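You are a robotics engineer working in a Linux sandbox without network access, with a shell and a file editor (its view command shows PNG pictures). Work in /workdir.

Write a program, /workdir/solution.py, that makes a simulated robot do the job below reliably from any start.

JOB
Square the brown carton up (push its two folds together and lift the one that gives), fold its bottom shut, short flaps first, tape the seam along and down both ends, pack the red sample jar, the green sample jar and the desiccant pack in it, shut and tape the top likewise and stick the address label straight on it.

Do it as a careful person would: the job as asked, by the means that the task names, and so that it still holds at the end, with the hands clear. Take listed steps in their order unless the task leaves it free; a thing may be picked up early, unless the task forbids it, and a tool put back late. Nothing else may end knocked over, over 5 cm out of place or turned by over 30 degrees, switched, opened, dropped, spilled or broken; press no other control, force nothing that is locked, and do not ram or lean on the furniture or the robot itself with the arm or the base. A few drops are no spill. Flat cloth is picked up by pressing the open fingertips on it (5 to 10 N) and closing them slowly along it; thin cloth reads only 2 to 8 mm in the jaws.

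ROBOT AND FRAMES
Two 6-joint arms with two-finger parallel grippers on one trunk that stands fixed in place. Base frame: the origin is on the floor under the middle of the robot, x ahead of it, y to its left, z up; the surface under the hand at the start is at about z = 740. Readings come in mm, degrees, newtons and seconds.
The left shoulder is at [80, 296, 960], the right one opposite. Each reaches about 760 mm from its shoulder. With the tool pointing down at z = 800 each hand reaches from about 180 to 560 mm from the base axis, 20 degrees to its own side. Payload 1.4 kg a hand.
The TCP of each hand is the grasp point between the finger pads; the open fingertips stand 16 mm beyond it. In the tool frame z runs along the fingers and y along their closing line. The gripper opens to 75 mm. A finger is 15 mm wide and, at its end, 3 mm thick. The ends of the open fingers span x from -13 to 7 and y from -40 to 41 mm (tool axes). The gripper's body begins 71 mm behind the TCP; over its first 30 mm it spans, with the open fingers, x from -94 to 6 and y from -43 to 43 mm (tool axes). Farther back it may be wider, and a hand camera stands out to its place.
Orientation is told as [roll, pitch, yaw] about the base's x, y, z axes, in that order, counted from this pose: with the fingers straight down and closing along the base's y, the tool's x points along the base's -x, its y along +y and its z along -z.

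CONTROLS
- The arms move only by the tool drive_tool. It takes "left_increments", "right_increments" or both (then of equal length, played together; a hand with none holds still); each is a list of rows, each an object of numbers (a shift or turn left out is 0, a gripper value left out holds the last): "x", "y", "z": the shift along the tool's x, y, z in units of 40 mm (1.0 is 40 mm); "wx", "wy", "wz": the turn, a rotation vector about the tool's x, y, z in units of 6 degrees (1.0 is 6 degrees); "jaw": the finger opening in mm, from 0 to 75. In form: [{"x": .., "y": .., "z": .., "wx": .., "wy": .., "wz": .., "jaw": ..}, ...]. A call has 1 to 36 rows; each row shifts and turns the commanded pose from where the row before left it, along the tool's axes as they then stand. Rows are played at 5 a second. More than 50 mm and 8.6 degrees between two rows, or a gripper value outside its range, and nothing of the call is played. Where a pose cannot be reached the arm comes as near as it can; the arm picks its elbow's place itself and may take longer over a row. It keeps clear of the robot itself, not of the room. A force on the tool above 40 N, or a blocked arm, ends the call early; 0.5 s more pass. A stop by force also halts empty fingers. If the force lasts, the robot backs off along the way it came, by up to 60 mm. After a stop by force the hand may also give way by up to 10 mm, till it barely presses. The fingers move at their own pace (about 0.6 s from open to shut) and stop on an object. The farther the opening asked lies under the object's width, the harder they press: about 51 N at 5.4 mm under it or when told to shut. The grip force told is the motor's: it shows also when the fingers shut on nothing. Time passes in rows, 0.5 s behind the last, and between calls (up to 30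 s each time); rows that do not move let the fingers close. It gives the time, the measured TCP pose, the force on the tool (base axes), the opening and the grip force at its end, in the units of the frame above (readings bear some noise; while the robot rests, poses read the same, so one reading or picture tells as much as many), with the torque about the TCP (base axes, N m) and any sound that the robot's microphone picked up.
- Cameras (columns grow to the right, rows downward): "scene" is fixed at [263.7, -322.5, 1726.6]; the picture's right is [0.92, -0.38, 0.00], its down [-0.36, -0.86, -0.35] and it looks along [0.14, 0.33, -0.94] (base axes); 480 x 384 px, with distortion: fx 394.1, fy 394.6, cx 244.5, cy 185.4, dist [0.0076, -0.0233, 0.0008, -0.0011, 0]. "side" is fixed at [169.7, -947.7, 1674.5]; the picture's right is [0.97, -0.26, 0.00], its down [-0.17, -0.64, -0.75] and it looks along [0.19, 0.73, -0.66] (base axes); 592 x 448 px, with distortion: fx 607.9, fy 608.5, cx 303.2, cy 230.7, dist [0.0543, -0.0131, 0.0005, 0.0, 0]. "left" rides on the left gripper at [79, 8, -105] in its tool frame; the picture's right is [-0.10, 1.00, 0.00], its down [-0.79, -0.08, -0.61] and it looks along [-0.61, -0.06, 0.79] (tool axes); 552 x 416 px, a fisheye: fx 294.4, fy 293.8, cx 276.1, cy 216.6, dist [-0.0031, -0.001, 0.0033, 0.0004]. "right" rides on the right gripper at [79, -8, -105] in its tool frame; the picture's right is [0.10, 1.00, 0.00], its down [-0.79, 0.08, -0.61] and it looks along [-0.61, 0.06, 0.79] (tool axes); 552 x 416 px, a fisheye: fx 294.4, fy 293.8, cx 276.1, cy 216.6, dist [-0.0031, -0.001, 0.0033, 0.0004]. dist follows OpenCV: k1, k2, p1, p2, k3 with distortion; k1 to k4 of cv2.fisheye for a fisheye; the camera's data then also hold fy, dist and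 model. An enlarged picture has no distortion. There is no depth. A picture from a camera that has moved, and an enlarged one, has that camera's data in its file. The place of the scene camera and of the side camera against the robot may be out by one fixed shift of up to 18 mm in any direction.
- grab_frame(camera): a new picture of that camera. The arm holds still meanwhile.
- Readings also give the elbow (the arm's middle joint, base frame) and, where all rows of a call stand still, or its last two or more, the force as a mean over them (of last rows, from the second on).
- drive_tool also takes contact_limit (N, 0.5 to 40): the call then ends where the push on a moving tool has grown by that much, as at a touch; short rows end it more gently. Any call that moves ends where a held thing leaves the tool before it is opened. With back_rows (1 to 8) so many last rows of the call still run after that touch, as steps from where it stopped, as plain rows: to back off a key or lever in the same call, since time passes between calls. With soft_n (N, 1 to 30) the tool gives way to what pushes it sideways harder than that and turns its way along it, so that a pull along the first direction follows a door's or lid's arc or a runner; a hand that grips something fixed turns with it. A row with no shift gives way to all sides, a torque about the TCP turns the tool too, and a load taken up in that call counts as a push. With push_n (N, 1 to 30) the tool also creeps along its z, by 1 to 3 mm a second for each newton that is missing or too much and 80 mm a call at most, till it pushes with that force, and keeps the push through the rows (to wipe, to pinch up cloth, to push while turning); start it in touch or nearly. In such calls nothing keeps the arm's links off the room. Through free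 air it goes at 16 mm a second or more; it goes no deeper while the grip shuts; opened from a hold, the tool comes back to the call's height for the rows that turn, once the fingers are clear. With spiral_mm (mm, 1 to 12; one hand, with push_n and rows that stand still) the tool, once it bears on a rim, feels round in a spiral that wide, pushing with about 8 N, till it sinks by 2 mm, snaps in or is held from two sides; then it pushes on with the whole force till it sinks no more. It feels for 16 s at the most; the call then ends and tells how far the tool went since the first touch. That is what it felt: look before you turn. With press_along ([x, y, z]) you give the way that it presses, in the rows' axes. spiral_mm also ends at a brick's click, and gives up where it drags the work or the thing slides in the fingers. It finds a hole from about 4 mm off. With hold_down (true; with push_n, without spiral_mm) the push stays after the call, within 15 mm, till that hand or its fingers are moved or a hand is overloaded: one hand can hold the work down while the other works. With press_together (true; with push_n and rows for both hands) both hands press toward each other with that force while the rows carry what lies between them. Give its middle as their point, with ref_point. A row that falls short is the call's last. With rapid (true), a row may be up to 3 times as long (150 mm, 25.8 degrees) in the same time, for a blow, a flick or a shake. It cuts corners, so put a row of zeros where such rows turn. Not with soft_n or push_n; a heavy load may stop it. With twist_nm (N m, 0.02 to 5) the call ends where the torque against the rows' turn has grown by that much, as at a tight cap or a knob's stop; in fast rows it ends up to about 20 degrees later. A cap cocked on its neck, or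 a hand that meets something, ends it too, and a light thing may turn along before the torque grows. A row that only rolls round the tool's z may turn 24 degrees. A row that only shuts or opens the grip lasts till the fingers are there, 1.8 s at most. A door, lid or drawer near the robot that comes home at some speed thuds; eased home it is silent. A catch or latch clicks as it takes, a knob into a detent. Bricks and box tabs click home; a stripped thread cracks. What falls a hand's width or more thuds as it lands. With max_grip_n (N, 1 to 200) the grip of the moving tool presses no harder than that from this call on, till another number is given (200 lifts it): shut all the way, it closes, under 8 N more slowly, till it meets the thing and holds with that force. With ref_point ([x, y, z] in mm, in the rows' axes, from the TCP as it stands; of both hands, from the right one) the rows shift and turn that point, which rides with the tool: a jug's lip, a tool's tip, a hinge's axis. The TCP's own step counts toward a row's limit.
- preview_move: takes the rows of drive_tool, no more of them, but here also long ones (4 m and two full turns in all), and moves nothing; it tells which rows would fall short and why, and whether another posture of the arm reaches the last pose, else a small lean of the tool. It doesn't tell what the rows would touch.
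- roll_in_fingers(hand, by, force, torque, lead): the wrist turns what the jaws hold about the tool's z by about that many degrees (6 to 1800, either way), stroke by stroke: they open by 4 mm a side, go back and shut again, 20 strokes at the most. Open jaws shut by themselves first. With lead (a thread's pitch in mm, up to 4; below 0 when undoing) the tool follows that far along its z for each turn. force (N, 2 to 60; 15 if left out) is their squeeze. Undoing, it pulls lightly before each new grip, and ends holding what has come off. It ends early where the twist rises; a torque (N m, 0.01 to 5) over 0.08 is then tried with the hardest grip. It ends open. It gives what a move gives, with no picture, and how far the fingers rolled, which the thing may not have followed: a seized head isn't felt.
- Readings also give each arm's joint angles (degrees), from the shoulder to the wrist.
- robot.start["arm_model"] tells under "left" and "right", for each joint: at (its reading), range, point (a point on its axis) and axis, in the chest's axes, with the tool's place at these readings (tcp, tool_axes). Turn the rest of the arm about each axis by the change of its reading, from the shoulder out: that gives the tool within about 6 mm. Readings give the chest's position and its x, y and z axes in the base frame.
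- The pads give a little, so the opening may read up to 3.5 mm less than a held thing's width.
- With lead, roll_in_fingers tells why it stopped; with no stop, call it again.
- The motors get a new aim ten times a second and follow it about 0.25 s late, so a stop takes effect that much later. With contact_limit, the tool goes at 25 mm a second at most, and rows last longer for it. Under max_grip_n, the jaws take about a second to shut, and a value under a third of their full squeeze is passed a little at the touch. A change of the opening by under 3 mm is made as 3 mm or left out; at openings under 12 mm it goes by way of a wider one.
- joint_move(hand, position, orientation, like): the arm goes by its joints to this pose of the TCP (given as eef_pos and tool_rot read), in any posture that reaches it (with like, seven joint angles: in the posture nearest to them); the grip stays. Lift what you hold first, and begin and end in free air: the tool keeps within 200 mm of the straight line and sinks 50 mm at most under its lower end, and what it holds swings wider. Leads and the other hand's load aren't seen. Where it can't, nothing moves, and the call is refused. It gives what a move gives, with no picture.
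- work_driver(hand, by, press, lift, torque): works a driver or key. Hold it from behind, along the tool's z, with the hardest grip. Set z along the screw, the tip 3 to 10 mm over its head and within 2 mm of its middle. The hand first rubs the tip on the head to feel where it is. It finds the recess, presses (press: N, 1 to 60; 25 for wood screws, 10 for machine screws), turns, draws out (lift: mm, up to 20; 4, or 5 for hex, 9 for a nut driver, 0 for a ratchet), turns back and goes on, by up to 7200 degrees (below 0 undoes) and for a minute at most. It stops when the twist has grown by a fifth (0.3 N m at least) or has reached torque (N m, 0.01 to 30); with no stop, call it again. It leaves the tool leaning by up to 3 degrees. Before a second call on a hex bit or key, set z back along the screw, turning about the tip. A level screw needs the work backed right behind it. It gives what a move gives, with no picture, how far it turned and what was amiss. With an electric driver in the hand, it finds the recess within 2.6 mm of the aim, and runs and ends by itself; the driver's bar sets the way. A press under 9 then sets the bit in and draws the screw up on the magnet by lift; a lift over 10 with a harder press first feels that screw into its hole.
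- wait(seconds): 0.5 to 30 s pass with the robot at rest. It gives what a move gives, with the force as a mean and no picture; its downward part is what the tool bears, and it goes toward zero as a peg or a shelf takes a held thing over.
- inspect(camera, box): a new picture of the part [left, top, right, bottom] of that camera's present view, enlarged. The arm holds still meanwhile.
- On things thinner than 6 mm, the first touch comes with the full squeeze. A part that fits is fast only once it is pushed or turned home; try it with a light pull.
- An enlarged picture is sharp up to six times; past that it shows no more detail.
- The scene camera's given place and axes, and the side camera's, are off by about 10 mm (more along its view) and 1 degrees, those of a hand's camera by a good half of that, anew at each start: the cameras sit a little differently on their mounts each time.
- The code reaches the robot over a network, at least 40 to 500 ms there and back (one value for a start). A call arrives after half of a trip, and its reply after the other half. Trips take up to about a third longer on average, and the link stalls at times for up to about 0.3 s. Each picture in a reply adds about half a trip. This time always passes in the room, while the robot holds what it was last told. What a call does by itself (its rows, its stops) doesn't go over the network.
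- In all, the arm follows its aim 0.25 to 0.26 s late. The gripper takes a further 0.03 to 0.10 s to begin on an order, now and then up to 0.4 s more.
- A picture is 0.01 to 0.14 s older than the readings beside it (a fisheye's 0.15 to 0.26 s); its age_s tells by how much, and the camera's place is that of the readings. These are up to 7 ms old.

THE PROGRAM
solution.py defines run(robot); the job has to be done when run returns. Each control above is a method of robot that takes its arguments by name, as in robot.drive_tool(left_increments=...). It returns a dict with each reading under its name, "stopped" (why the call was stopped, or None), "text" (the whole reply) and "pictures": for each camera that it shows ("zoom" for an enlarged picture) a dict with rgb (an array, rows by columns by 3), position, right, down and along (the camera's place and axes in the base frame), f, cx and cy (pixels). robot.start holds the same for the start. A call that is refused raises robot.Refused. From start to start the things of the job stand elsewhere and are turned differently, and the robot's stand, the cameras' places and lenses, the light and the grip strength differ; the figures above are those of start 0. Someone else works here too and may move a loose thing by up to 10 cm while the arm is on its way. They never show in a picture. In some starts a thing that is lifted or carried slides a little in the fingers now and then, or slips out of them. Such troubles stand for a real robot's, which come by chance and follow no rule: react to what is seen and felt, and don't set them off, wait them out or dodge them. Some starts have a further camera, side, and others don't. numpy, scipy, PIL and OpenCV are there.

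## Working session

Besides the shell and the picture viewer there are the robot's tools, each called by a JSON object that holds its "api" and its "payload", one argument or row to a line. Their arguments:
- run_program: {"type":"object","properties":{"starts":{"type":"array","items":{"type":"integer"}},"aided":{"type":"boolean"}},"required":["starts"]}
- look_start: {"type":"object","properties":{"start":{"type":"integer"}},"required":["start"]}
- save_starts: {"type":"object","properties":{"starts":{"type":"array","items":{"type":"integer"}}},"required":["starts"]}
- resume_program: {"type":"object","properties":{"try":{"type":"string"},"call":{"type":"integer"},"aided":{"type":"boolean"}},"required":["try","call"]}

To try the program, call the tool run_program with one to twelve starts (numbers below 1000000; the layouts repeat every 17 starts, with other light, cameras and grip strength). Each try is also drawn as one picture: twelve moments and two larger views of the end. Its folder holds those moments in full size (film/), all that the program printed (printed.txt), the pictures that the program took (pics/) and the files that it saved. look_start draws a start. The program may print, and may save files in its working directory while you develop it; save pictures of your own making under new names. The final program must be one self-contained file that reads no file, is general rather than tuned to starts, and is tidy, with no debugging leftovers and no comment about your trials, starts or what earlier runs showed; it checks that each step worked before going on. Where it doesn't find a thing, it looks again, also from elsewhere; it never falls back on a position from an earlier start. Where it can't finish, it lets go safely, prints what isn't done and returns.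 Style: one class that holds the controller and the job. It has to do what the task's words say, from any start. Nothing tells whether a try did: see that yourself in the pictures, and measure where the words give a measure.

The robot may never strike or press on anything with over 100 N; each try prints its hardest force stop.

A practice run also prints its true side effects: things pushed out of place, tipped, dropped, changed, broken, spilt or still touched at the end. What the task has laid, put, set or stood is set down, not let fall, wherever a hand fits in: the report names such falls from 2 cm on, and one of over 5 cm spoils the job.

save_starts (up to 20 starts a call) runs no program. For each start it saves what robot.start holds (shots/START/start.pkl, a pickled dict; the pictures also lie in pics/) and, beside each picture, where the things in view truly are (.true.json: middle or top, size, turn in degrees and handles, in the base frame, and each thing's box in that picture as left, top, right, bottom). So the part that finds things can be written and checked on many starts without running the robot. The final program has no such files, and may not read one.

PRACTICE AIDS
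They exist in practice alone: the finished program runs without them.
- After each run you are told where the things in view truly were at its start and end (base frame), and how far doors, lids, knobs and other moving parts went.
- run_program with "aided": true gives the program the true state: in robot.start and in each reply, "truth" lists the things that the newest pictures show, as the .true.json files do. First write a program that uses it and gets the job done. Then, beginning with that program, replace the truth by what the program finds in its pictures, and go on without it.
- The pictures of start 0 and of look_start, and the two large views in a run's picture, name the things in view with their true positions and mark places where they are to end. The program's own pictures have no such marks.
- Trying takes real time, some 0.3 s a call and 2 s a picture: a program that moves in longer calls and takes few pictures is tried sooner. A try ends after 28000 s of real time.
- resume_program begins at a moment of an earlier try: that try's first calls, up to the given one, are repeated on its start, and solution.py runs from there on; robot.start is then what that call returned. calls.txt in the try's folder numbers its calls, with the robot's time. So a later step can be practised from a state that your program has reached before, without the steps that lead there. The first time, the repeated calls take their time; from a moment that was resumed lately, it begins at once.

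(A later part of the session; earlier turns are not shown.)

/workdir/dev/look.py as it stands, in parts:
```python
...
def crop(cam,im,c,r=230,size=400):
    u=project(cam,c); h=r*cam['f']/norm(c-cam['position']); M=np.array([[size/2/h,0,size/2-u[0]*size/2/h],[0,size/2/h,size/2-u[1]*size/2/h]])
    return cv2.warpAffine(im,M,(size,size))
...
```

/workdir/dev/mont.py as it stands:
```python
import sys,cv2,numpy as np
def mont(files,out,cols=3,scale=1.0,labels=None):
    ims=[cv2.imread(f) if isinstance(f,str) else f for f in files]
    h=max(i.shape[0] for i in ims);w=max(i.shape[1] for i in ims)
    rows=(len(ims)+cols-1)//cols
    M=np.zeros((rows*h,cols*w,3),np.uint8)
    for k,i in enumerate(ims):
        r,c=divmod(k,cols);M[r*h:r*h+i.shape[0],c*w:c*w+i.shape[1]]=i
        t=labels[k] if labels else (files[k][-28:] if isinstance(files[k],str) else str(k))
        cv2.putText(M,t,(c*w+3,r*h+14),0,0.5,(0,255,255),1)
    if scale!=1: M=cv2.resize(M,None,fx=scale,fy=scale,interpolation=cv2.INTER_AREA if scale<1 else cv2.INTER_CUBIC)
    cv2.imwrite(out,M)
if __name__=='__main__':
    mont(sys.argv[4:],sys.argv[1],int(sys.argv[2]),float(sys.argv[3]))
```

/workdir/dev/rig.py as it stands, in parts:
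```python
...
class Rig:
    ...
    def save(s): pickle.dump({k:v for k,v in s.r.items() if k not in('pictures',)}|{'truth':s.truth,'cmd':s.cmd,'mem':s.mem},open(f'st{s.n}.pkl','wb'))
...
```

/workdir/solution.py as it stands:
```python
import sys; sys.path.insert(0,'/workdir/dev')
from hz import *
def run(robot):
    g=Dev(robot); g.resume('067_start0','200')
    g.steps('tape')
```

```bash
cd /workdir; cat src/d_erect.py src/f_fill.py src/z_tail.py; cat dev/hz.py; cat dev/go.sh
```

```text
    # ---- erecting the carton

    @staticmethod
    def folds(wall, angle, force, lift=0, out=0, floor=(4, 0)):
        """Both hands on the flat carton's folds, the right one swung up about the lower wall's edge."""
        c, s = cs(angle)
        lean = ry(-25) @ rx(-35) if angle < 40 else ry(-30) @ rx(-52)
        point = (-20, -115 - (163 - min(angle, 5)) * c - 7 * s - out, floor[1] + lift + 138 * s)
        return {LEFT: local(wall, (-20, 118 + out, floor[0] + lift * (out > 0)), lean @ DOWN,
                            (0, -force, -(3 + force / 6) * (force > 0))),
                RIGHT: local(wall, point, ry(-lift / 4 * (out > 0)) @ rx(max(angle - 10, 0) / 3) @ DOWN, (0, force, 0))}

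    def squaring(self, wall, angle, force=0, weight=0, out=0, lift=0):
        """The left hand as a stop, and the right one's open fingers astride the tube's upper edge:
        one pushes the wall up, and the other comes down on the roof only to put a weight on it."""
        c, s = cs(angle)
        point = (-20, -115 - max(136 * c, 160 * c - 18) - CARD * s - out, 160 * s - 21 + lift)
        return {LEFT: self.folds(wall, 0, force, lift, out)[LEFT],
                RIGHT: local(wall, point, ry(-lift / 4) @ rx(22 if weight else 36) @ DOWN, (0, force, -weight),
                             OUTER, (-.07 * weight, 0, 0))}

    @staticmethod
    def locking(wall, angle, force=0, off=4):
        """The left hand on the lying tube's left flap."""
        c, s = cs(angle)
        return local(wall, (-47 - 62 * c - off * s, 115 - 62 * s + off * c, 42),
                     aim(angle * 2 / 3 - 80, 60, 65 + angle * 2 / 9), (force * s, -force * c, 0))

    def raising(self, tube, heading, share, up=18, back=0):
        """The left hand on the lying tube's upper flap, some share of the way to standing it on end."""
        (c, s), tilt = cs(tube[3]), ry(90 * share)
        point = tilt @ (-112, 96 - 80 * c, 80 * s + CARD / 2) + EZ * (vec(84, 131) @ cs(90 * share) + up)
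        place = tube[:3] + (vec(*self.home, 0) - 15 * EX - tube[:3]) * share
        return local(place, point, tilt @ aim(heading, min(87, 74 + 50 * share - back / 8 * (share == 0)), 90), at=(0, 0, back))

    def plan_opening(self, flat):
        wall = moved(flat, 0, 80)
        start, hold = self.folds(wall, 0, 0, out=18), self.squaring(wall, 89, 2, 15)
        return both(start, self.folds(wall, 0, 25, 18), self.folds(wall, 100, 4), self.squaring(wall, 40, out=25),
                    hold | {LEFT: self.locking(wall, 0, off=25)}, hold | {LEFT: self.locking(wall, 105, 5.5)})

    @staticmethod
    def clearance(a, b):
        """Distance between two sets of boxes that stand on the table."""
        grid = np.array([(x, y, -1) for x in np.linspace(-1, 1, 5) for y in np.linspace(-1, 1, 5)])
        return min(distance((u[0][:, None] + (grid * u[2][:, None]) @ u[1].transpose(0, 2, 1)).reshape(-1, 3), v).min()
                   for u, v in ((a, b), (b, a)))

    @staticmethod
    def sweep(start, end):
        """The ground that the flat carton covers on its way."""
        return joined(box(spot(place, (0, 0, 0)), place[2], (131, 197, 30)) for place in np.linspace(start, end, 6))

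    def leeway(self, start, end, names=('feeder', 'placard')):
        return self.clearance(self.sweep(start, end), joined(self.things[name] for name in names))

    def choose_home(self):
        """The spot on which the standing carton is worked."""
        spots = [HOME - (0, y) for y in range(0, 61, 10)]
        self.home = max(spots, key=lambda at: min(165, distance(vec(*at, TABLE)[None], self.things['feeder'])[0]))

    def choose_flat(self):
        """The place at which the flat carton is opened."""
        now = self.carton[:3]
        places = [vec(*place) for place in product((445, 460, 430), range(-290, -100, 15), (0, -10, 10))]
        places.sort(key=lambda place: norm((place - now) * (.3, .3, 1)) + norm((place - (445, -200, 0)) * (1, .5, 3)))

        def room(place, without=('gun', *GOODS)):
            return min(self.room(self.plan_opening(place), ('carton', *without), 0), self.leeway(place, place))

        if (abs(now - (445, -200, 0)) < (35, 105, 14)).all() and room(now) > 4:
            return now
        return next((place for without in ((), GOODS, ('gun', *GOODS)) for place in places if room(place, without) > 7),
                    max(places[:40], key=room))

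    def make_room(self, *ways):
        """Put aside the gun and the goods that lie where the carton or the hands have to go; returns that zone.
        The ways are the places through which the flat carton will pass."""
        ground = joined([*(box((*self.home, TABLE), heading, (140, 58, 30)) for heading in range(0, 180, 45)),
                         *map(self.sweep, ways, ways[1:])])
        zone = joined([ground, *(box(spot(flat, centre), flat[2], half) for flat in ways[-1:] for centre, half in (
            ((-20, 250, 0), (120, 110, 30)), ((20, -210, 0), (65, 35, 30))))])
        for name in ('gun', *GOODS):
            if name in self.things and (self.clearance(ground, self.things[name]) < 4 or ways and self.room(
                    self.plan_opening(ways[-1]), set(self.things) - {name}, 0) < 2):
                self.look_for(name)
                if name == 'gun':
                    self.ready_gun(zone, [FORWARD])
                else:
                    self.put_aside(name, zone)
        return zone

    def plan_slide(self, goal):
        """Places through which the flat carton gets to a goal, past the fixed things and if it can be past all."""
        now = self.carton[:3].copy()
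        vias = product((goal[0], now[0]), (goal[1], now[1], -250, -290), (goal[2], now[2], (goal[2] + now[2]) / 2))
        places = [now, goal, *(via for via in map(np.array, vias) if min(norm(via - now), norm(via - goal)) > 20)]
        costs = cdist(places, places) + 80
        for names in (('feeder', 'placard'), ['gun'], *([name] for name in GOODS)):
            least = min(8, self.leeway(now, now, names) - 1, self.leeway(goal, goal, names) - 1)
            for i, j in combinations(range(len(places)), 2):
                short = max(0, least - self.leeway(places[i], places[j], names))
                costs[[i, j], [j, i]] += (200 + 100 * short * (len(names) > 1)) * (short > 0)
        before, order = dijkstra(costs, indices=1, return_predecessors=True)[1], [0]
        while order[-1] != 1:
            order.append(before[order[-1]])
        return [places[k] for k in order]

    def drag(self, goal):
        """Slide the flat carton some way toward a place, under two pressing fingertips."""
        now = self.carton[:3].copy()
        end = now + (goal - now) / max(1, abs(goal[2] - now[2]) / 45)
        line = rz(-(now[2] + end[2]) / 2)

        def tip(hand, posture, share, z=9, force=0, pull=0):
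            point = line @ (-5, 105 * SIDE[hand], z)
            here, there = (spot(now + (end - now) * f, point) for f in (share, share + .01))
            return way(here, aim(*posture), pull * (there - here) / (norm(there - here) + .05) - force * EZ)

        postures = [(heading, pitch) for pitch in (10, 25, 40, 55) for heading in (0, -25, -50, 25)]
        postures = {hand: self.choose(postures, lambda p: {hand: [tip(hand, p, f, z, 6) for f in (0, 1) for z in (9, 50)]},
                                      opening=0) for hand in HANDS}

        def tips(*arguments):
            return {hand: tip(hand, postures[hand], *arguments) for hand in HANDS}

        self.approach(tips(0, 50), 0)
        self.move(both(tips(0, 10), tips(0, 9, 6), *(tips(f, 9, 6, 3.6) for f in np.linspace(0, 1, 6))), step=10, hold=2)
        self.expect(end)
        self.move(both(tips(1, 9), tips(1, 60)))

    def open_tube(self, strength):
        """Push the two folds together and lift the right one."""
        wall = moved(self.carton, 0, 80)
        self.approach(self.folds(wall, 0, 0, 40, 18), 0)
        self.move(self.folds(wall, 0, 0, out=18, floor=(-3, -6)), step=6, hold=1)
        floor = [self.point(hand)[2] - TABLE for hand in HANDS]

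        def push(angle, force, lift=0, out=0):
            return self.folds(wall, angle, force, lift, out, floor)

        def span():
            return norm(self.point(LEFT) - self.point(RIGHT))

        self.move(both(push(0, 1, 4), push(0, 6, 5)), step=2.5)
        self.move(push(0, 12, 5), step=5, hold=1)
        flat = span()
        require(380 < flat < 410, 'the folds are not between the fingers')
        self.move(both(push(0, 14, 20), push(0, strength, 20)), step=5, hold=2)
        self.move(both(push(10, strength - 3, 4), push(15, 15, 2), push(30, 9)), step=10, hold=1)
        if span() > flat - 5:
            return self.move(both(push(0, 8, 4), push(0, 0, 4), push(0, 0, 40, 18)), step=10)
        self.rival = self.stance, self.carton.copy()
        self.expect(moved(wall, 0, -60), 42)
        self.move(both(push(50, 6), push(70, 5), push(85, 4), push(100, 4)), step=10, hold=1)
        self.move(both(push(80, 0), push(60, 0), push(40, 0, 0, 10), push(35, 0, 20, 25), push(35, 0, 70, 35)), step=12)

    def lock_tube(self):
        """Press the tube square and fold in a short bottom flap, which keeps it so."""
        shear, aimed = self.carton[3], 86
        wall = moved(self.carton, 0, 80 * cs(shear)[0])
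        self.approach(self.squaring(wall, shear, out=25, lift=50), {LEFT: 0, RIGHT: 75})
        self.move(self.squaring(wall, shear, out=15))
        self.move(self.squaring(wall, shear, 3), step=3)
        self.move(both(*(self.squaring(wall, angle, 3.2 / cs(angle)[1]) for angle in np.linspace(shear, aimed, 8))), step=8)
        self.move(self.squaring(wall, aimed, 3, 2), step=8, turn=3)
        for _ in range(4):
            self.move(self.squaring(wall, aimed, 2, 18), step=8, hold=1)
            fold, edge = (self.point(LEFT) - spot(wall, (0, 0, 0))) @ rz(wall[2]), self.point(RIGHT, OUTER)
            short = (((self.point(LEFT) - edge) @ rz(wall[2]))[1] - 240) / 2.4
            aimed += np.clip(short, -8, 8)
            if abs(short) < 1.5:
                break
        require(abs(short) < 5, 'the tube does not get square')
        wall, aimed = moved(wall, 0, fold[1] - 121), aimed - (fold[1] - 121) / 2.4
        self.expect(wall, 90)
        self.move({LEFT: [self.folds(wall, 0, 0, lift, out)[LEFT] for lift, out in ((12, 15), (70, 40))]})
        self.transit(LEFT, self.locking(wall, 0, off=25))
        self.move({LEFT: [self.locking(wall, angle, min(5.5, 2 + angle / 5)) for angle in range(0, 106, 5)]}, step=8, hold=2)
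        self.expect(moved(wall, 0, -10), 83, (0, 50, 0, 0))
        self.move({LEFT: [self.locking(wall, 80), self.locking(wall, 45), self.locking(wall, 0, off=25)]}, step=20)
        self.move({RIGHT: [self.squaring(wall, aimed, weight=.1)[RIGHT], self.squaring(wall, 84)[RIGHT],
                           self.squaring(wall, 80, out=25, lift=60)[RIGHT]]}, step=12)

    def square_up(self):
        strength = 25
        for _ in range(12):
            self.locate()
            shear, flap = self.carton[[3, 5]]
            if abs(shear - 90) < 12 and flap > 30:
                return
            if shear > 10:
                self.lock_tube()
                continue
            flat = self.choose_flat()
            if norm(flat - self.carton[:3]) > 0:
                places = self.plan_slide(flat)
                self.make_room(*places)
                self.drag(places[1])
            else:
                self.make_room(flat, flat)
                self.open_tube(strength)
                strength = min(strength + 2, 29)
        raise RuntimeError('the carton does not stay square')

    def stand_up(self):
        """Take the tube by its upper flap and stand it on end, bottom up."""
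        if self.stance != LYING:
            return
        tube = self.carton.copy()

        def path(heading):
            at = partial(self.raising, tube, heading)
            return [at(0, -10, 60), at(0, 3), *map(at, np.linspace(.05, 1, 11)), at(1, -3), at(1, 0, 60)]

        path = path(self.choose((-65, -72, -58, -80), lambda heading: {LEFT: path(heading)}))
        self.approach({LEFT: path[0]}, 50)
        self.move({LEFT: path[1]})
        self.pinch_card(LEFT)
        self.rival, self.stance = (LYING, tube), INVERTED
        self.expect(vec(*self.home, 90) - 15 * EX, 180 - tube[3], tube[[6, 5, 4, 7]])
        self.move({LEFT: path[2:-2]}, turn=5)
        self.move({LEFT: path[-2]}, step=6)
        self.grip(LEFT, 45)
        self.move({LEFT: path[-1]})
        self.locate()
        require(self.stance == INVERTED, 'the carton does not stand')

    # ---- the goods

    def look_for(self, name):
        """Find a thing again, from above where it was and then from further off."""
        last = self.place[name]
        hand = RIGHT if name == 'gun' or last[1] < -40 else LEFT
        middle = spot(last, (100 * (name == 'gun'), 0, 0))
        self.park(OTHER[hand])
        for shift, height in (((0, 0, 0), 290), ((0, 0, 0), 380), ((-60, -60, 0), 330), ((-60, 80, 0), 330)):
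            place = self.find(name, self.look_from_above(hand, middle + shift, height), last)
            if place is not None:
                return self.note(name, place)
        self.park(hand)
        place = self.find(name, self.view(self.shoot('scene')))
        require(place is not None, f'the {name} is lost')
        self.note(name, place)

    def confirm(self, name, hand):
        """Make sure, from the waiting hand, that a thing has not been moved."""
        seen = self.find(name, self.view(self.shoot(hand)), self.place[name])
        if seen is not None and norm((seen - self.place[name])[:2]) > 12:
            self.note(name, seen)
            raise RuntimeError(f'the {name} has been moved')

    def release(self, hand, opening):
        self.grip(hand, opening, max_grip_n=200)
        self.load[hand] = np.zeros((0, 3))

    @staticmethod
    def holding(name, place, pitch, up=0):
        """A hand on one of the goods; the place's heading is the hand's."""
        return local(place, up * EZ + ((-17, 0, 19) if name == 'pack' else (0, 0, 30)), aim(0, pitch), at=(-4, 0, 2))

    def grasp_at(self, name, place, hand, pitch):
        """The place with the heading from which a hand best gets at one of the goods there, or None."""
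        headings = (place[2], wrap(place[2] + 180)) if name == 'pack' else (0, -30, 30, -60, 60, -90, 90, 45, 120)
        return self.best([vec(*place[:2], heading) for heading in headings],
                         lambda option: {hand: [self.holding(name, option, pitch, up) for up in (0, 70)]},
                         least=2, without=(name,), opening=68)

    def carry(self, name, hand, pitch, pick, drop, floor=0, hover=70):
        self.park(OTHER[hand])
        self.transit(hand, self.holding(name, pick, pitch, 70), jaw=70)
        self.confirm(name, hand)
        self.move({hand: self.holding(name, pick, pitch)}, step=10, hold=1)
        self.grip(hand, 0, max_grip_n=30)
        require(36 < self.width(hand) < 56, f'the {name} is not in the fingers')
        position, axes = self.target[hand][:2]
        self.load[hand] = (corners(self.things.pop(name))[0] - position) @ axes
        self.move({hand: self.holding(name, pick, pitch, 70)})
        self.transit(hand, self.holding(name, drop, pitch, hover), step=25)
        self.move({hand: [self.holding(name, drop, pitch, floor + up) for up in (25, 0)]}, step=10, hold=1)
        require(self.width(hand) > 36, f'the {name} has slipped')
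        self.release(hand, self.width(hand) + 14)
        self.note(name, drop)
        self.move({hand: self.holding(name, drop, pitch, hover)})

    def put_aside(self, name, zone):
        """Move one of the goods to a free spot beside a zone, if it can be to one from which it can be packed."""
        now, reach = self.place[name], 20 * (name == 'pack')
        others = joined(boxes for other, boxes in self.things.items() if other != name)
        spots = np.array(list(product(np.arange(max(self.near_edge + 40, 280), 620, 20),
                                      np.arange(-440, self.place['label'][1] + 200, 20), [TABLE + 20])))
        spots = spots[(distance(spots, zone) > 42 + reach) & (distance(spots, others) > 62 + reach)]
        spots = spots[np.argsort(norm(spots[:, :2] - now[:2]) + 2 * norm(spots[:, :2] - (330, -30)))]
        picks = [(hand, pitch, self.grasp_at(name, now, hand, pitch)) for hand in HANDS for pitch in (10, 25, 40, 48)]
        picks = [pick for pick in picks if pick[2] is not None]
        for handy, at, heading in product((True, False), spots[::2], (60, 30, 90, 0) if name == 'pack' else [0]):
            place = vec(*at[:2], heading)
            if not handy or self.grasp_at(name, place, RIGHT, SLOTS[name][2]) is not None:
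                for hand, pitch, pick in picks:
                    drop = self.grasp_at(name, place, hand, pitch)
                    if drop is not None:
                        return self.carry(name, hand, pitch, pick, drop)
        raise RuntimeError(f'there is no free spot for the {name}')

    def pack(self, name):
        """Set one of the goods into the carton; one that lies too far off is first brought nearer."""
        heading, ahead, pitch = SLOTS[name]
        for _ in range(3):
            self.bring_home(heading)
            self.look_for(name)
            pick = self.grasp_at(name, self.place[name], RIGHT, pitch)
            if pick is not None:
                self.carry(name, RIGHT, pitch, pick, moved(self.facing(heading), ahead, 0), 2 * CARD, 195)
                self.packed.append(name)
                del self.things[name]
                return self.locate()
            self.put_aside(name, self.make_room())
        raise RuntimeError(f'the {name} cannot be brought into the carton')

def run(robot):
    with warnings.catch_warnings():
        warnings.simplefilter('ignore')
        Packer(robot).work()
"practice harness around packer.Packer: logs, saved states, truth"
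import pickle, builtins, copy, sys, traceback, time, os, warnings
import numpy as np
from packer import *
warnings.simplefilter('ignore'); np.set_printoptions(precision=1,suppress=True,linewidth=220)
def log(*a):
    with open('log.txt','a') as f: builtins.print(*a,file=f)
class Link:
    def __init__(s,robot): s.r=robot; s.start=robot.start; s.Refused=robot.Refused; s.n=0; s.truth={}; s.seen=[]; s.absorb(robot.start); s.t=0
    def absorb(s,r):
        if r.get('truth'): s.seen=[t['name'] for t in r['truth']]; s.truth.update({t['name'].replace('brown carton ','').replace('brown ',''):t|{'n':s.n} for t in r['truth']})
    def __getattr__(s,k):
        def f(**a):
            r=getattr(s.r,k)(**a); s.n+=1; s.absorb(r); s.t=r.get('time_s',s.t); x=r.get('text','')
            if 'out of reach' in x: log(f'#{s.n} SHORT',' | '.join(l for l in x.split('\n') if 'out of reach' in l)[:400])
            if r.get('stopped'): log(f'#{s.n} STOP',r['stopped'][:150])
            for w in('sound','heard','microphone'):
                if w in x.lower(): log(f'#{s.n} SOUND',[l for l in x.split('\n') if w in l.lower()][0][:120]); break
            return r
        return f
class Dev(Packer):
    def __init__(g,robot): super().__init__(Link(robot)); g.shots=[]
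    def mark(g,name,quiet=False):
        d={k:v for k,v in g.__dict__.items() if k not in('robot','shots','clouds','loud')}; d['reading']={k:v for k,v in g.reading.items() if k!='pictures'}
        pickle.dump((d,g.robot.n,g.robot.truth),open(f'at_{name}.pkl','wb')); quiet or log(f'== {name} call {g.robot.n} t={g.robot.t}')
    def resume(g,run,name):
        d,g.robot.n,g.robot.truth=pickle.load(open(f'/workdir/runs/{run}/at_{name}.pkl','rb')); g.__dict__.update(d)
        if type(g.robot.r).__name__=='Fake': g.robot.r.adopt(g)
    def parked(g,n):
        g.command=dict(PARKED); g.resync_targets(); g.robot.n=n; g.reading=g.robot.start
    def shoot(g,*a,**k):
        p=super().shoot(*a,**k); g.shots.append((g.robot.n,{k:v for k,v in p.items() if k not in('light','warm','hues','evidence')},copy.deepcopy(g.robot.truth))); return p
    def T(g,n): return g.robot.truth.get(n)
    def mine(g,x):
        "a true place in the program's frame"
        true,pl=g.gauge; return moved(pl,*((vec(*x[:2],TABLE)-spot(true,(0,0,0)))@rz(true[2]))[:2],x[2]-true[2])
    def calibrate(g):
        super().calibrate(); t=g.T('carton')
        if t: g.gauge=moved((*t['centre'][:2],t['yaw']),80,0,90),g.carton[:3].copy(); log('gauge',g.gauge[1]-g.gauge[0])
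    def angs(g,tag='',fresh=True):
        if not g.robot.truth: return
        if fresh: g.robot.grab_frame(camera='scene')
        o=[''.join(w[0] for w in n.split())+'='+str(round(t['now'])) for n,t in sorted(g.robot.truth.items()) if 'now' in t and t['n']>=g.robot.n-2*(not fresh) and n not in('back wall','left wall') and (abs(t['now'])>3.5)]
        a,b,c=g.T('left wall'),g.T('right wall'),g.T('carton'); m=''
        if a and b and hasattr(g,'gauge'): m=(vec(*a['centre'])+b['centre'])/2; m=f"{g.mine((*m[:2],c['yaw']))} z={m[2]:.0f} tilt={c['tilt']}"+'?'*(min(a['n'],b['n'],c['n'])<g.robot.n-2)
        log(f'#{g.robot.n}',tag,*o,m)
    def locate(g,*a,**k):
        try: super().locate(*a,**k)
        finally: g.angs(f'seen {g.carton.round().astype(int)} |',False); g.mark(str(g.robot.n),True)
    def measure(g,cams):
        pickle.dump((g.stance,g.carton.copy(),g.rival),open(f'prior_{g.robot.n}.pkl','wb')); g.shares=super().measure(cams)
    def peek(g,cam='side',at=None,r=220):
        if type(g.robot.r).__name__=='Fake': return
        if cam in HANDS or at is None: g.robot.grab_frame(camera=cam); return
        cam=cam if cam in g.given else 'scene'; g.mount.setdefault(cam,np.zeros(6)); Packer.shoot(g,cam,vec(*at),r)
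    def st(g,h,tag=''):
        p,R=g.pose(h); t=g.target[h]; log(f"#{g.robot.n} {tag} {h[0]} tip={g.point(h)} e={p-t[0]} er={rotvec(R@t[1].T)} F={vec(*g.reading[h+'_ft_force'])} w={g.width(h)}")
    def steps(g,*names):
        try:
            for n in names:
                if callable(n): n(g); g.mark(n.__name__)
                else: getattr(g,n.split(':')[0].rstrip('2'))(*n.split(':')[1:]); g.mark(n.replace(':','_'))
        except Exception as e: log('FAILED',repr(e),[f'{f.name}:{f.lineno}' for f in traceback.extract_tb(e.__traceback__)[1:]],'\n  ',traceback.extract_tb(e.__traceback__)[-1 if type(e)!=RuntimeError else max(-2,-len(traceback.extract_tb(e.__traceback__)))].line); g.mark('failed')
        pickle.dump(g.shots,open('shots.pkl','wb'))
    loud=False
    def move(g,paths,**k):
        try: super().move(paths,**k)
        finally:
            if g.loud:
                f=sys._getframe(1); g.angs(f'{f.f_code.co_name}:{f.f_lineno}',g.loud>1) if g.loud>1 else 0
                for h in paths: g.st(h,f'{f.f_code.co_name}:{f.f_lineno}')
    def probe(g,tag=''):
        if type(g.robot.r).__name__=='Fake': return
        f=sys._getframe(1); g.peek('side',spot(g.carton,(0,0,130)),230); g.angs(f'probe {f.f_code.co_name}:{f.f_lineno}',False)
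        for h in HANDS:
            if norm(g.command[h]-PARKED[h])>1: g.st(h)
        if g.grasp is not None and len(g.load[RIGHT]):
            at=(ROLLER-g.grasp[0])@g.grasp[1]; log('   roller',(g.point(RIGHT,at)-spot(g.carton,(0,0,HINGE[g.stance]+CARD)))@rz(g.carton[2]))
#!/bin/bash
# go.sh [n last pictures] [cols] [scale] [run glob]: log and montage of the last run
cd /workdir; rm -f /tmp/m.png; d=$(ls -d runs/${4:-*} | tail -1); echo $d; sed 's/array//g; s/  */ /g' $d/log.txt | cut -c1-${W:-210} | tail -${L:-60}
[ "${1:-0}" -gt 0 ] && python3 dev/mont.py /tmp/m.png ${2:-4} ${3:-0.7} $(ls $d/pics/*.png | grep -v "${X:-zzz}" | tail -$1); true
```

```bash
cd /workdir; ls runs | tail -40; ls runs/068_start0 runs/068_start0/pics | head -80; cat runs/068_start0/log.txt | tail -70
```

```text
038_start0
039_start0
040_start0
041_start0
042_start0
043_start0
043_start3
043_start5
043_start8
044_start0
044_start10
044_start12
044_start13
044_start2
044_start7
045_start13
046_start13
047_start13
048_start0
048_start3
049_start0
050_start0
051_start0
052_start0
053_start0
054_start0
055_start0
056_start0
057_start0
058_start0
059_start0
060_start0
061_start0
062_start0
063_start0
064_start0
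065_start0
066_start0
067_start0
068_start0
runs/068_start0:
at_failed.pkl
calls.txt
film
film.png
log.txt
pics
printed.txt
shots.pkl
solution.py

runs/068_start0/pics:
245_right.json
245_right.png
248_right.json
248_right.png
250_right.json
250_right.png
255_left.json
255_left.png
261_zoom.json
261_zoom.png
263_zoom.json
263_zoom.png
265_zoom.json
265_zoom.png
268_zoom.json
268_zoom.png
273_zoom.json
273_zoom.png
#214 probe tape:1426 bbf=90 fbf=90 lbf=90 rbf=90 [ 449.3 -130.8  -32.4] z=871 tilt=90?
#214  l tip=[387.2 -89.7 927. ] e=[-1.9  2.3  2.3] er=[ 0.5  0.9 -0.3] F=[-1.2  0.9 19. ] w=45.8
#214  r tip=[ 574.1 -195.3 1067.9] e=[ 0.5  0.  -6.7] er=[ 0.2  1.2 -0.1] F=[ 6.7 -4.  -3.5] w=21.8
   roller [127.4  -1.4 -56.6]
#215 SOUND heard: rip
#216 probe tape:1428 bbf=90 fbf=90 lbf=90 rbf=90 [ 449.3 -130.3  -32.4] z=871 tilt=90?
#216  l tip=[386.3 -88.7 927.4] e=[-2.7  3.2  2.7] er=[ 0.7  1.  -0.2] F=[ 0.8 -0.5 16.4] w=45.8
#216  r tip=[ 568.7 -195.4 1124.5] e=[-5.1 -0.  -0.1] er=[ 0.1  1.5 -0.7] F=[ 1.6 -2.4 -5.4] w=21.8
   roller [122.2  -5.2   0.1]
#218 probe tape:1430 bbf=90 fbf=90 lbf=90 rbf=90 [ 449.3 -130.3  -32.4] z=871 tilt=90?
#218  l tip=[387.1 -89.8 927. ] e=[-1.9  2.2  2.3] er=[ 0.5  0.9 -0.2] F=[-0.8 -0.1 18.4] w=45.6
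#218  r tip=[ 539.5 -171.7 1151.9] e=[ 1.7 -0.2 -8.4] er=[ 0.   1.8 -0. ] F=[ 4.9 -0.6 -1.5] w=21.8
   roller [98.1 -2.8 27.4]
#220 probe tape:1432 bbf=90 fbf=90 lbf=90 rbf=90 [ 449.3 -130.3  -32.4] z=871 tilt=90?
#220  l tip=[387.4 -89.5 927. ] e=[-1.7  2.4  2.3] er=[ 0.6  0.8 -0.1] F=[-0.8  1.5 19. ] w=45.6
#220  r tip=[ 540.6 -170.9 1133.2] e=[ 2.7  0.6 -3.4] er=[-0.2  0.1 -0. ] F=[2.9 0.7 5.2] w=21.8
   roller [104.    1.1   8.6]
#224 SOUND heard: snap
#225 probe tape:1438 bbf=90 fbf=53 lbf=90 rbf=90 rw=88 [ 448.8 -131.3  -32.4] z=871 tilt=90
#225  l tip=[580.9 -50.6 978.9] e=[-0.1  0.5  3.9] er=[-0.2 -0.3  0.4] F=[-6.8  2.  -2. ] w=0.0
#225  r tip=[ 348.   -46.4 1126.6] e=[ 3.1 -2.8 -2.6] er=[-1.3 -0.4 -0.5] F=[3.  0.2 5.6] w=21.8
   roller [-77.4  -4.1  10.4]
#226 STOP stopped in row 17 (left hand): the arm was blocked (hand on something outside); the commanded pose is now the measured one
FAILED RuntimeError('stopped in row 17 (left hand): the arm was blocked (hand on something outside); the commanded pose is now the measured one') ['tape:1439', 'move:67', 'move:385', 'play:359', 'drive:343'] 
   self.drive(**arguments)
== failed call 226 t=431.4
```

```bash
cd /workdir; python3 dev/mont.py /tmp/m.png 3 0.9 runs/068_start0/pics/26{1,3,5,8}_zoom.png runs/068_start0/pics/273_zoom.png; ls runs/041_start0/pics | grep png; cat runs/041_start0/log.txt | cut -c1-220 | tail -50; cat runs/041_start0/solution.py
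```

```text
182_side.png
183_zoom.png
185_zoom.png
189_zoom.png
193_zoom.png
196_zoom.png
199_zoom.png
202_zoom.png
204_zoom.png
206_zoom.png
208_zoom.png
210_zoom.png
215_left.png
216_scene.png
[146.8  13.2 -65.7] [ 4.4  3.3 -3.6] 41.0 8.0 21.9
[122.3  13.  -61.9] [ 8.5  1.5 -3.5] 38.0 9.0 21.9
   gun [157.3  -1.5  87.6] [125.7  -3.3 177.6] 91
[126.8  12.3 -19.7] [ 0.7  0.2 -2.7] 38.0 8.0 21.9
   gun [157.9  -2.3 129.6] [125.7  -3.3 218.6] 91
[102.9  13.6   7.5] [3.9 1.3 4.9] 6.0 1.0 21.8
[55.1  8.7  5.9] [ 0.5 -2.6  4.4] 54.0 13.0 21.8
   gun [ 61.9  -6.2 160.6] [ 14.3  -5.3 242.6] 91
[54.7  8.6  5.9] [ 0.9 -1.   5.4] 54.0 13.0 21.8
[-17.   12.4   7.7] [2.3 1.9 4.9] 42.0 9.0 21.8
   gun [-18.3  -4.2 159.6] [-73.1  -3.8 237.6] 90
[-83.9   7.1   4.8] [3.1 1.8 4.5] 33.0 7.0 21.8
   gun [-96.5  -8.1 156.6] [-160.3   -6.   227.6] 90
STOP stopped in row 22 (left hand): the arm was blocked (hand on something outside); the commanded pose is now the measured one
[-97.5  36.8  48.7] [ 1.1  0.4 -3.8] 1.0 2.0 21.8
   gun [-130.1    2.4  190.6] [-200.7   -4.6  253.6] 97
[-108.5   25.8   23.6] [-1.5  1.6 -2.8] 19.0 5.0 21.8
   gun [-216.2    8.7  134.6] [-309.1   12.3  154.6] 97
[-73.1  -2.5  -0.8] [ 0.9 -0.5 -2. ] 29.0 6.0 21.8
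   gun [-198.7    0.9   94.6] [-291.6   15.9  100.6] 95
[-59.1   5.4   1. ] [ 1.1 -0.8 -2.9] 23.0 6.0 21.8
   gun [-148.9   -5.9  125.6] [-238.3    2.9  158.6] 95
[-54.2  26.5   8.8] [-0.4 -0.7 -1.6] 25.0 7.0 21.8
   gun [-104.5   -4.3  148.6] [-181.4   -3.4  205.6] 99
[-169.5   47.7  -24. ] [ 1.2 -1.7 -4.6] 8.0 4.0 21.8
   gun [-184.     9.8  120.6] [-249.9    1.5  189.6] 97
#166  rw=88 lw=88 bw=91 lbf=89 rbf=89 fbf=90 bbf=90 ltf=0 btf=0 ([470.0, -61.0, 871.0], 142.0, 90)
import sys; sys.path.insert(0,'/workdir/dev')
from job import *
def run(robot):
    g=Job(robot); g.resume('037_start0',138); g.world(); g.mem.update(fc=A(418,-124),fa=-38)
    c,a,zt=A(418,-124),-38,925.4; C=Rz(a); W=lambda *p:A(*c,zt)+C@A(*p); b=A(-8,13,-5)
    def P(x,z,lean,F=(0,0,0)): return g.gp(W(x,0,z)+C@b,U(a,lean,6),C@A(*F))
    def see(x=None,z=0):
        log(C.T@(g.rol()-W(0,0,0)),C.T@g.force('right'),np.linalg.norm(g.cmd['right'][0]-g.pose('right')[0]).round(),ang(g.cmd['right'][1],g.pose('right')[1]).round(),g.r['right_grip_width'])
        if x is not None:
            g.zoomat('side',W(x,0,z),130); t=T(g,'blue tape gun')
            if t and 'handles' in t: log('   gun',C.T@(A(*t['centre'])-W(0,0,0)),C.T@(A(*t['handles'][0])-W(0,0,0)),t['tilt'])
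    g.move(right=P(155,-55,8),step=12); see()
    g.move(right=[P(131,-55,8),P(131,-55,8,(-4.5,0,0))],step=6,hold=2); see(130,-20)
    g.move(right=[P(131,-12,8,(-6,0,0)),P(131,-12,8)],step=6); see(130,-20)
    g.move(right=[P(135,22,8),P(112,22,12),P(112,12,12,(0,0,-5))],step=6); see()
    g.move(right=P(45,12,15,(0,0,-10)),step=6); see(90,-10)
    R=C@aim(0,32); g.move(left=[tp('left',W(-75,0,0),R),tp('left',W(-85,0,30),R),tp('left',W(-140,60,60),R)],step=12)
    g.setbox(c,a,930); RL=C@aim(-55,55)
    g.goto(left=tp('left',W(-10,130,60),RL),jaw=0); see()
    g.move(right=[P(-20,12,20,(0,0,-8))],step=8); see(0,0)
    g.move(right=[P(-85,12,25,(0,0,-8))],step=8); see(0,0)
    g.move(left=[tp('left',W(40,55,30),RL),tp('left',W(40,55,0),RL),tp('left',W(40,55,0),RL,(0,0,-17))],step=12)
    g.move(right=[P(-100,12,25,(0,0,-8)),P(-100,14,30)],step=6); see(-90,0)
    g.move(right=[P(-110,18,40),P(-138,16,50),P(-138,-14,55),P(-131,-14,55,(2,0,0))],step=6); see(-120,-20)
    g.move(right=[P(-131,-14,55,(6,0,0)),P(-131,-55,58,(6,0,0))],step=6); see(-120,-20)
    g.move(right=P(-131,-55,40,(5,0,0)),step=6,turn=4); see(-120,-20)
    g.move(right=P(-131,-55,25,(5,0,0)),step=6,turn=4); see(-120,-20)
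    g.move(right=[P(-131,-55,25),P(-175,-55,25)],step=8); see(-120,-20); angs(g)
    g.move(right=P(-175,60,25),step=15)
    g.move(left=[tp('left',W(40,55,0),RL),tp('left',W(20,90,60),RL)],step=15); g.mem['obst']['box']=(W(0,0,-90),C,A(120,85,92))
    g.goto(left=tp('left',W(-130,150,-20),C@aim(-50,70))); g.pic('left'); g.pic('scene')
```

View /tmp/m.png

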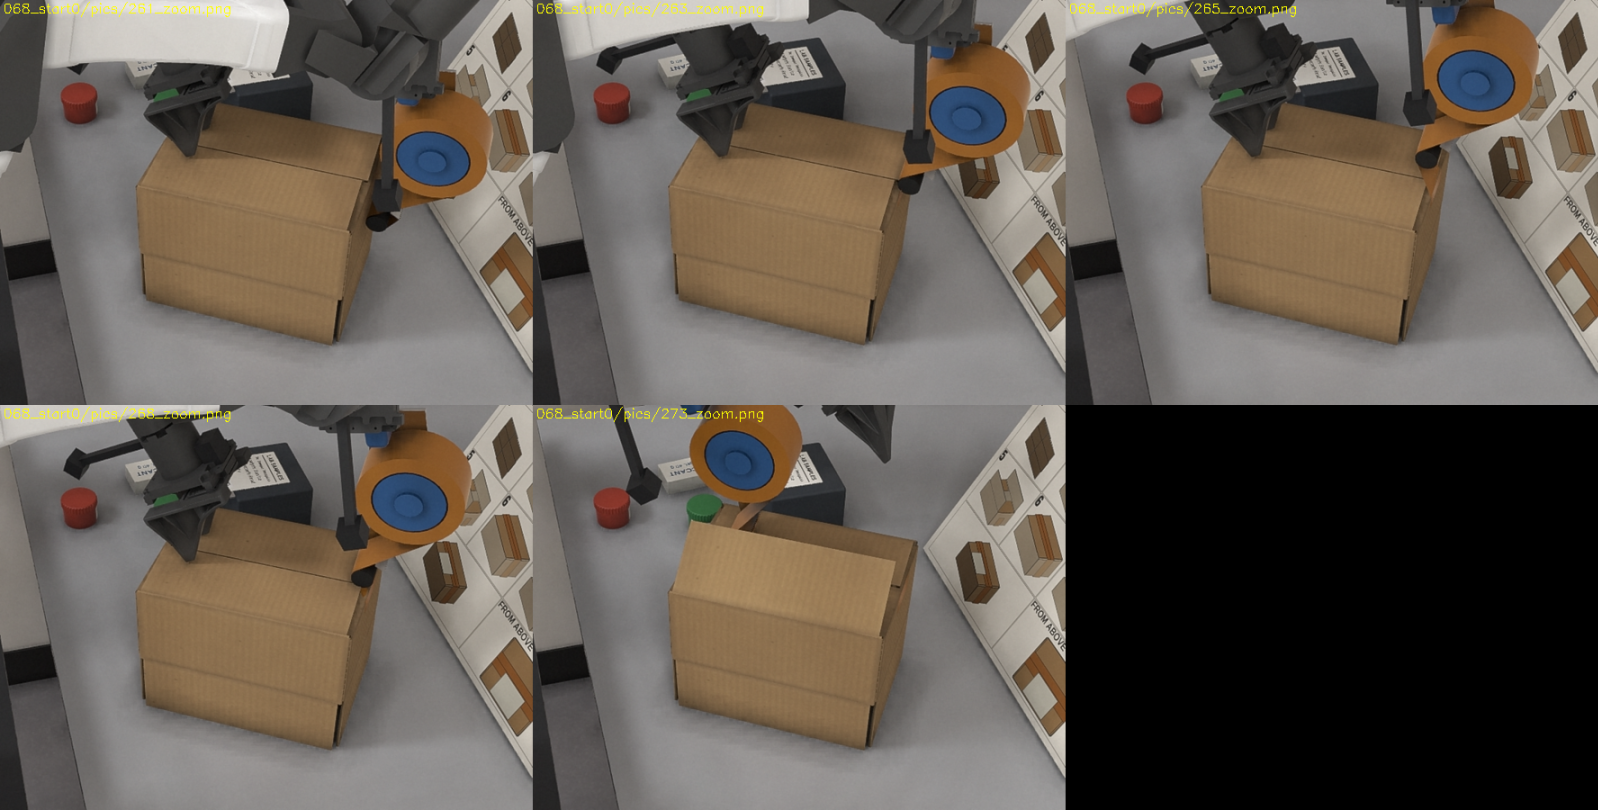

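```bash
cd /workdir; python3 dev/mont.py /tmp/m.png 3 0.9 runs/041_start0/pics/18{3,5,9}_zoom.png runs/041_start0/pics/19{3,6}_zoom.png runs/041_start0/pics/216_scene.png;  python3 dev/mont.py /tmp/m2.png 2 1.4 runs/068_start0/pics/26{8}_zoom.png runs/068_start0/pics/268_zoom.png runs/068_start0/pics/273_zoom.png 2>/dev/null || python3 dev/mont.py /tmp/m2.png 2 1.4 runs/068_start0/pics/268_zoom.png runs/068_start0/pics/273_zoom.png; cat runs/067_start0/log.txt | tail -30 | cut -c1-200
```

```text
#214  l tip=[387.2 -89.7 926.9] e=[-1.9  2.3  2.2] er=[ 0.5  0.8 -0.3] F=[-1.5  2.8 18.4] w=45.8
#214  r tip=[ 573.4 -194.2 1062.4] e=[-0.2  1.1 -7.3] er=[0.1 1.3 0.2] F=[ 5.4 -3.4 -4.7] w=21.8
   roller [126.1  -1.5 -62.1]
#215 SOUND heard: rip
#216 SOUND heard: rip
#217 probe tape:1426 bbf=90 fbf=90 lbf=90 rbf=90 [ 449.8 -130.3  -32.4] z=871 tilt=90?
#217  l tip=[387.2 -89.7 927.4] e=[-1.9  2.3  2.7] er=[ 0.5  0.8 -0.3] F=[-2.3  3.  18.9] w=45.6
#217  r tip=[ 553.6 -181.7 1122.9] e=[  7.2  -4.4 -13.3] er=[-1.6  0.6 -1. ] F=[ 7.1 -1.6  1.2] w=21.8
   roller [121.6  -5.7  -1.2]
#219 SOUND heard: snap
#222 probe tape:1431 bbf=90 fbf=90 lbf=90 rbf=90 rw=88 [296.8   3.8 -42.4] z=874 tilt=89
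#222  l tip=[578.9 -49.8 978.5] e=[-2.   1.2  3.7] er=[0.2 0.  0.5] F=[-5.   1.4 -1.5] w=0.0
#222  r tip=[ 345.4  -67.2 1071.7] e=[  0.3 -22.4 -54.5] er=[-9.   7.7 -4.1] F=[ 5.5 -0.4 -1.3] w=21.8
   roller [-78.8 -62.1 -39.3]
#226 probe tape:1435 bbf=90 fbf=90 lbf=90 rbf=90 rw=88 [300.5  37.8 -34.4] z=871 tilt=90
#226  l tip=[485.  -69.2 816. ] e=[ -48.3   47.7 -104.4] er=[14.3 16.1  2.2] F=[-2.1  1.2  1. ] w=0.0
#226  r tip=[ 241.    22.1 1059.2] e=[ 8.1 -8.6 14.3] er=[-3.2 -4.7 -2.6] F=[-0.8  2.4  0.1] w=21.8
   roller [-106.4   -9.7    9.3]
#228 probe tape:1437 bbf=90 fbf=90 lbf=90 rbf=90 rw=88 [299.   38.8 -35.4] z=871 tilt=90
#228  l tip=[485.  -69.2 816. ] e=[ -48.3   47.7 -104.4] er=[14.3 16.1  2.2] F=[-1.8  1.2  0.8] w=0.0
#228  r tip=[ 250.3    1.9 1009.9] e=[ 22.2 -31.3  10.1] er=[-8.2 -6.6 -8.1] F=[ 1.1 -0.9  0.6] w=21.8
   roller [-76.4 -43.6 -17.6]
#230 probe tape:1439 bbf=90 fbf=90 lbf=90 rbf=90 rw=88 [299.   38.8 -35.4] z=871 tilt=90
#230  l tip=[485.  -69.2 816. ] e=[ -48.3   47.7 -104.4] er=[14.3 16.1  2.2] F=[-1.1  1.1  0.8] w=0.0
#230  r tip=[ 313.9  -34.4 1052.9] e=[ 19.7 -24.1  -1.8] er=[-6.9 -6.  -5.6] F=[-1.2  1.5 -3.4] w=21.8
   roller [-73.7 -25.3 -45.2]
#242 seen [301  35 -36  91  78  73  78  90] | bbf=90 fbf=90 lbf=90 rbf=90 rw=88 [300.5  34.3 -34.4] z=871 tilt=90
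FAILED RuntimeError('the tape does not hold') ['tape:1446', 'require:49'] 
   require(self.carton[[4, 6]].min() > 78, 'the tape does not hold')
== failed call 242 t=478.8
```

View /tmp/m.png

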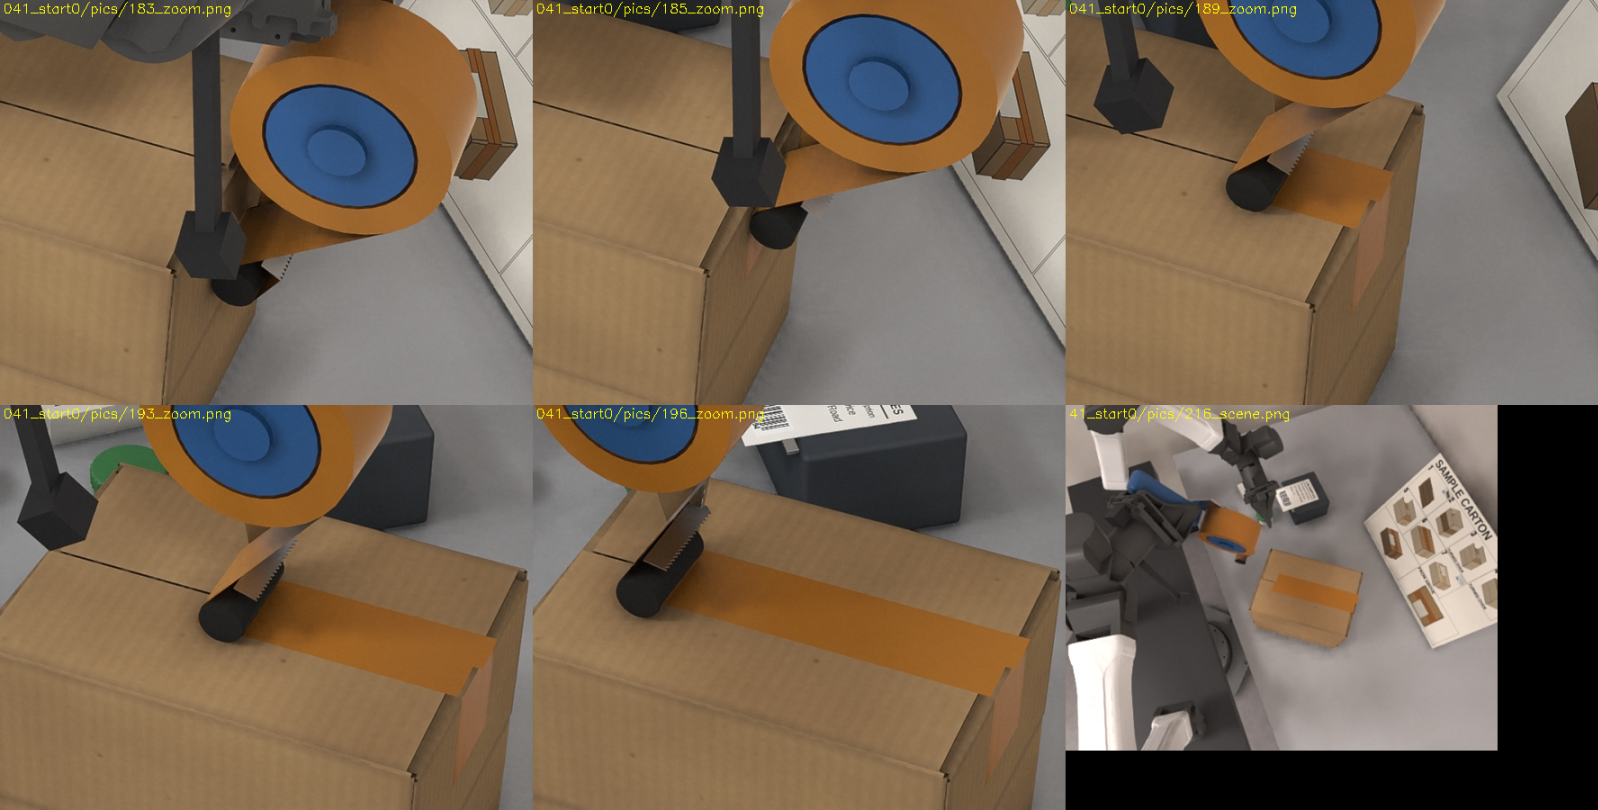

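```bash
cd /workdir; python3 - <<'E'
from PIL import Image
ims=[Image.open(f'runs/068_start0/pics/{n}_zoom.png').convert('RGB') for n in (261,263,265,268,273)]
print(ims[0].size)
W=Image.new('RGB',(1600,1000))
for i,im in enumerate(ims):
    c=im.crop((330,90,500,300)).resize((405,500),Image.LANCZOS) if i<4 else im.crop((160,80,460,300)).resize((680,500),Image.LANCZOS)
    W.paste(c,((i%4)*400,(i//4)*500))
W.save('/tmp/m.png')
E
ls runs/068_start0/film; cat runs/068_start0/calls.txt | tail -32 | cut -c1-160; cat runs/068_start0/printed.txt | tail
```

```text
(592, 450)
00_278s.png
01_295s.png
02_295s.png
03_313s.png
04_330s.png
05_349s.png
06_349s.png
07_369s.png
08_389s.png
09_412s.png
10_412s.png
11_431s.png
195 358.4 s grab_frame
196 361.9 s drive_tool
197 364.6 s drive_tool
198 364.8 s inspect
199 365.0 s grab_frame
200 365.2 s grab_frame
201 368.6 s drive_tool
202 368.7 s grab_frame
203 373.7 s drive_tool
204 373.9 s grab_frame
205 377.4 s drive_tool
206 378.9 s drive_tool
207 381.1 s drive_tool
208 385.0 s drive_tool
209 385.2 s grab_frame
210 389.2 s drive_tool
211 390.9 s drive_tool
212 397.9 s drive_tool
213 401.2 s drive_tool
214 401.3 s inspect
215 404.1 s drive_tool
216 404.2 s inspect
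217 408.4 s drive_tool
218 408.5 s inspect
219 411.6 s drive_tool
220 411.8 s inspect
221 414.9 s drive_tool
222 418.8 s drive_tool
223 421.5 s drive_tool
224 426.6 s drive_tool
225 426.7 s inspect
226 431.4 s drive_tool
```

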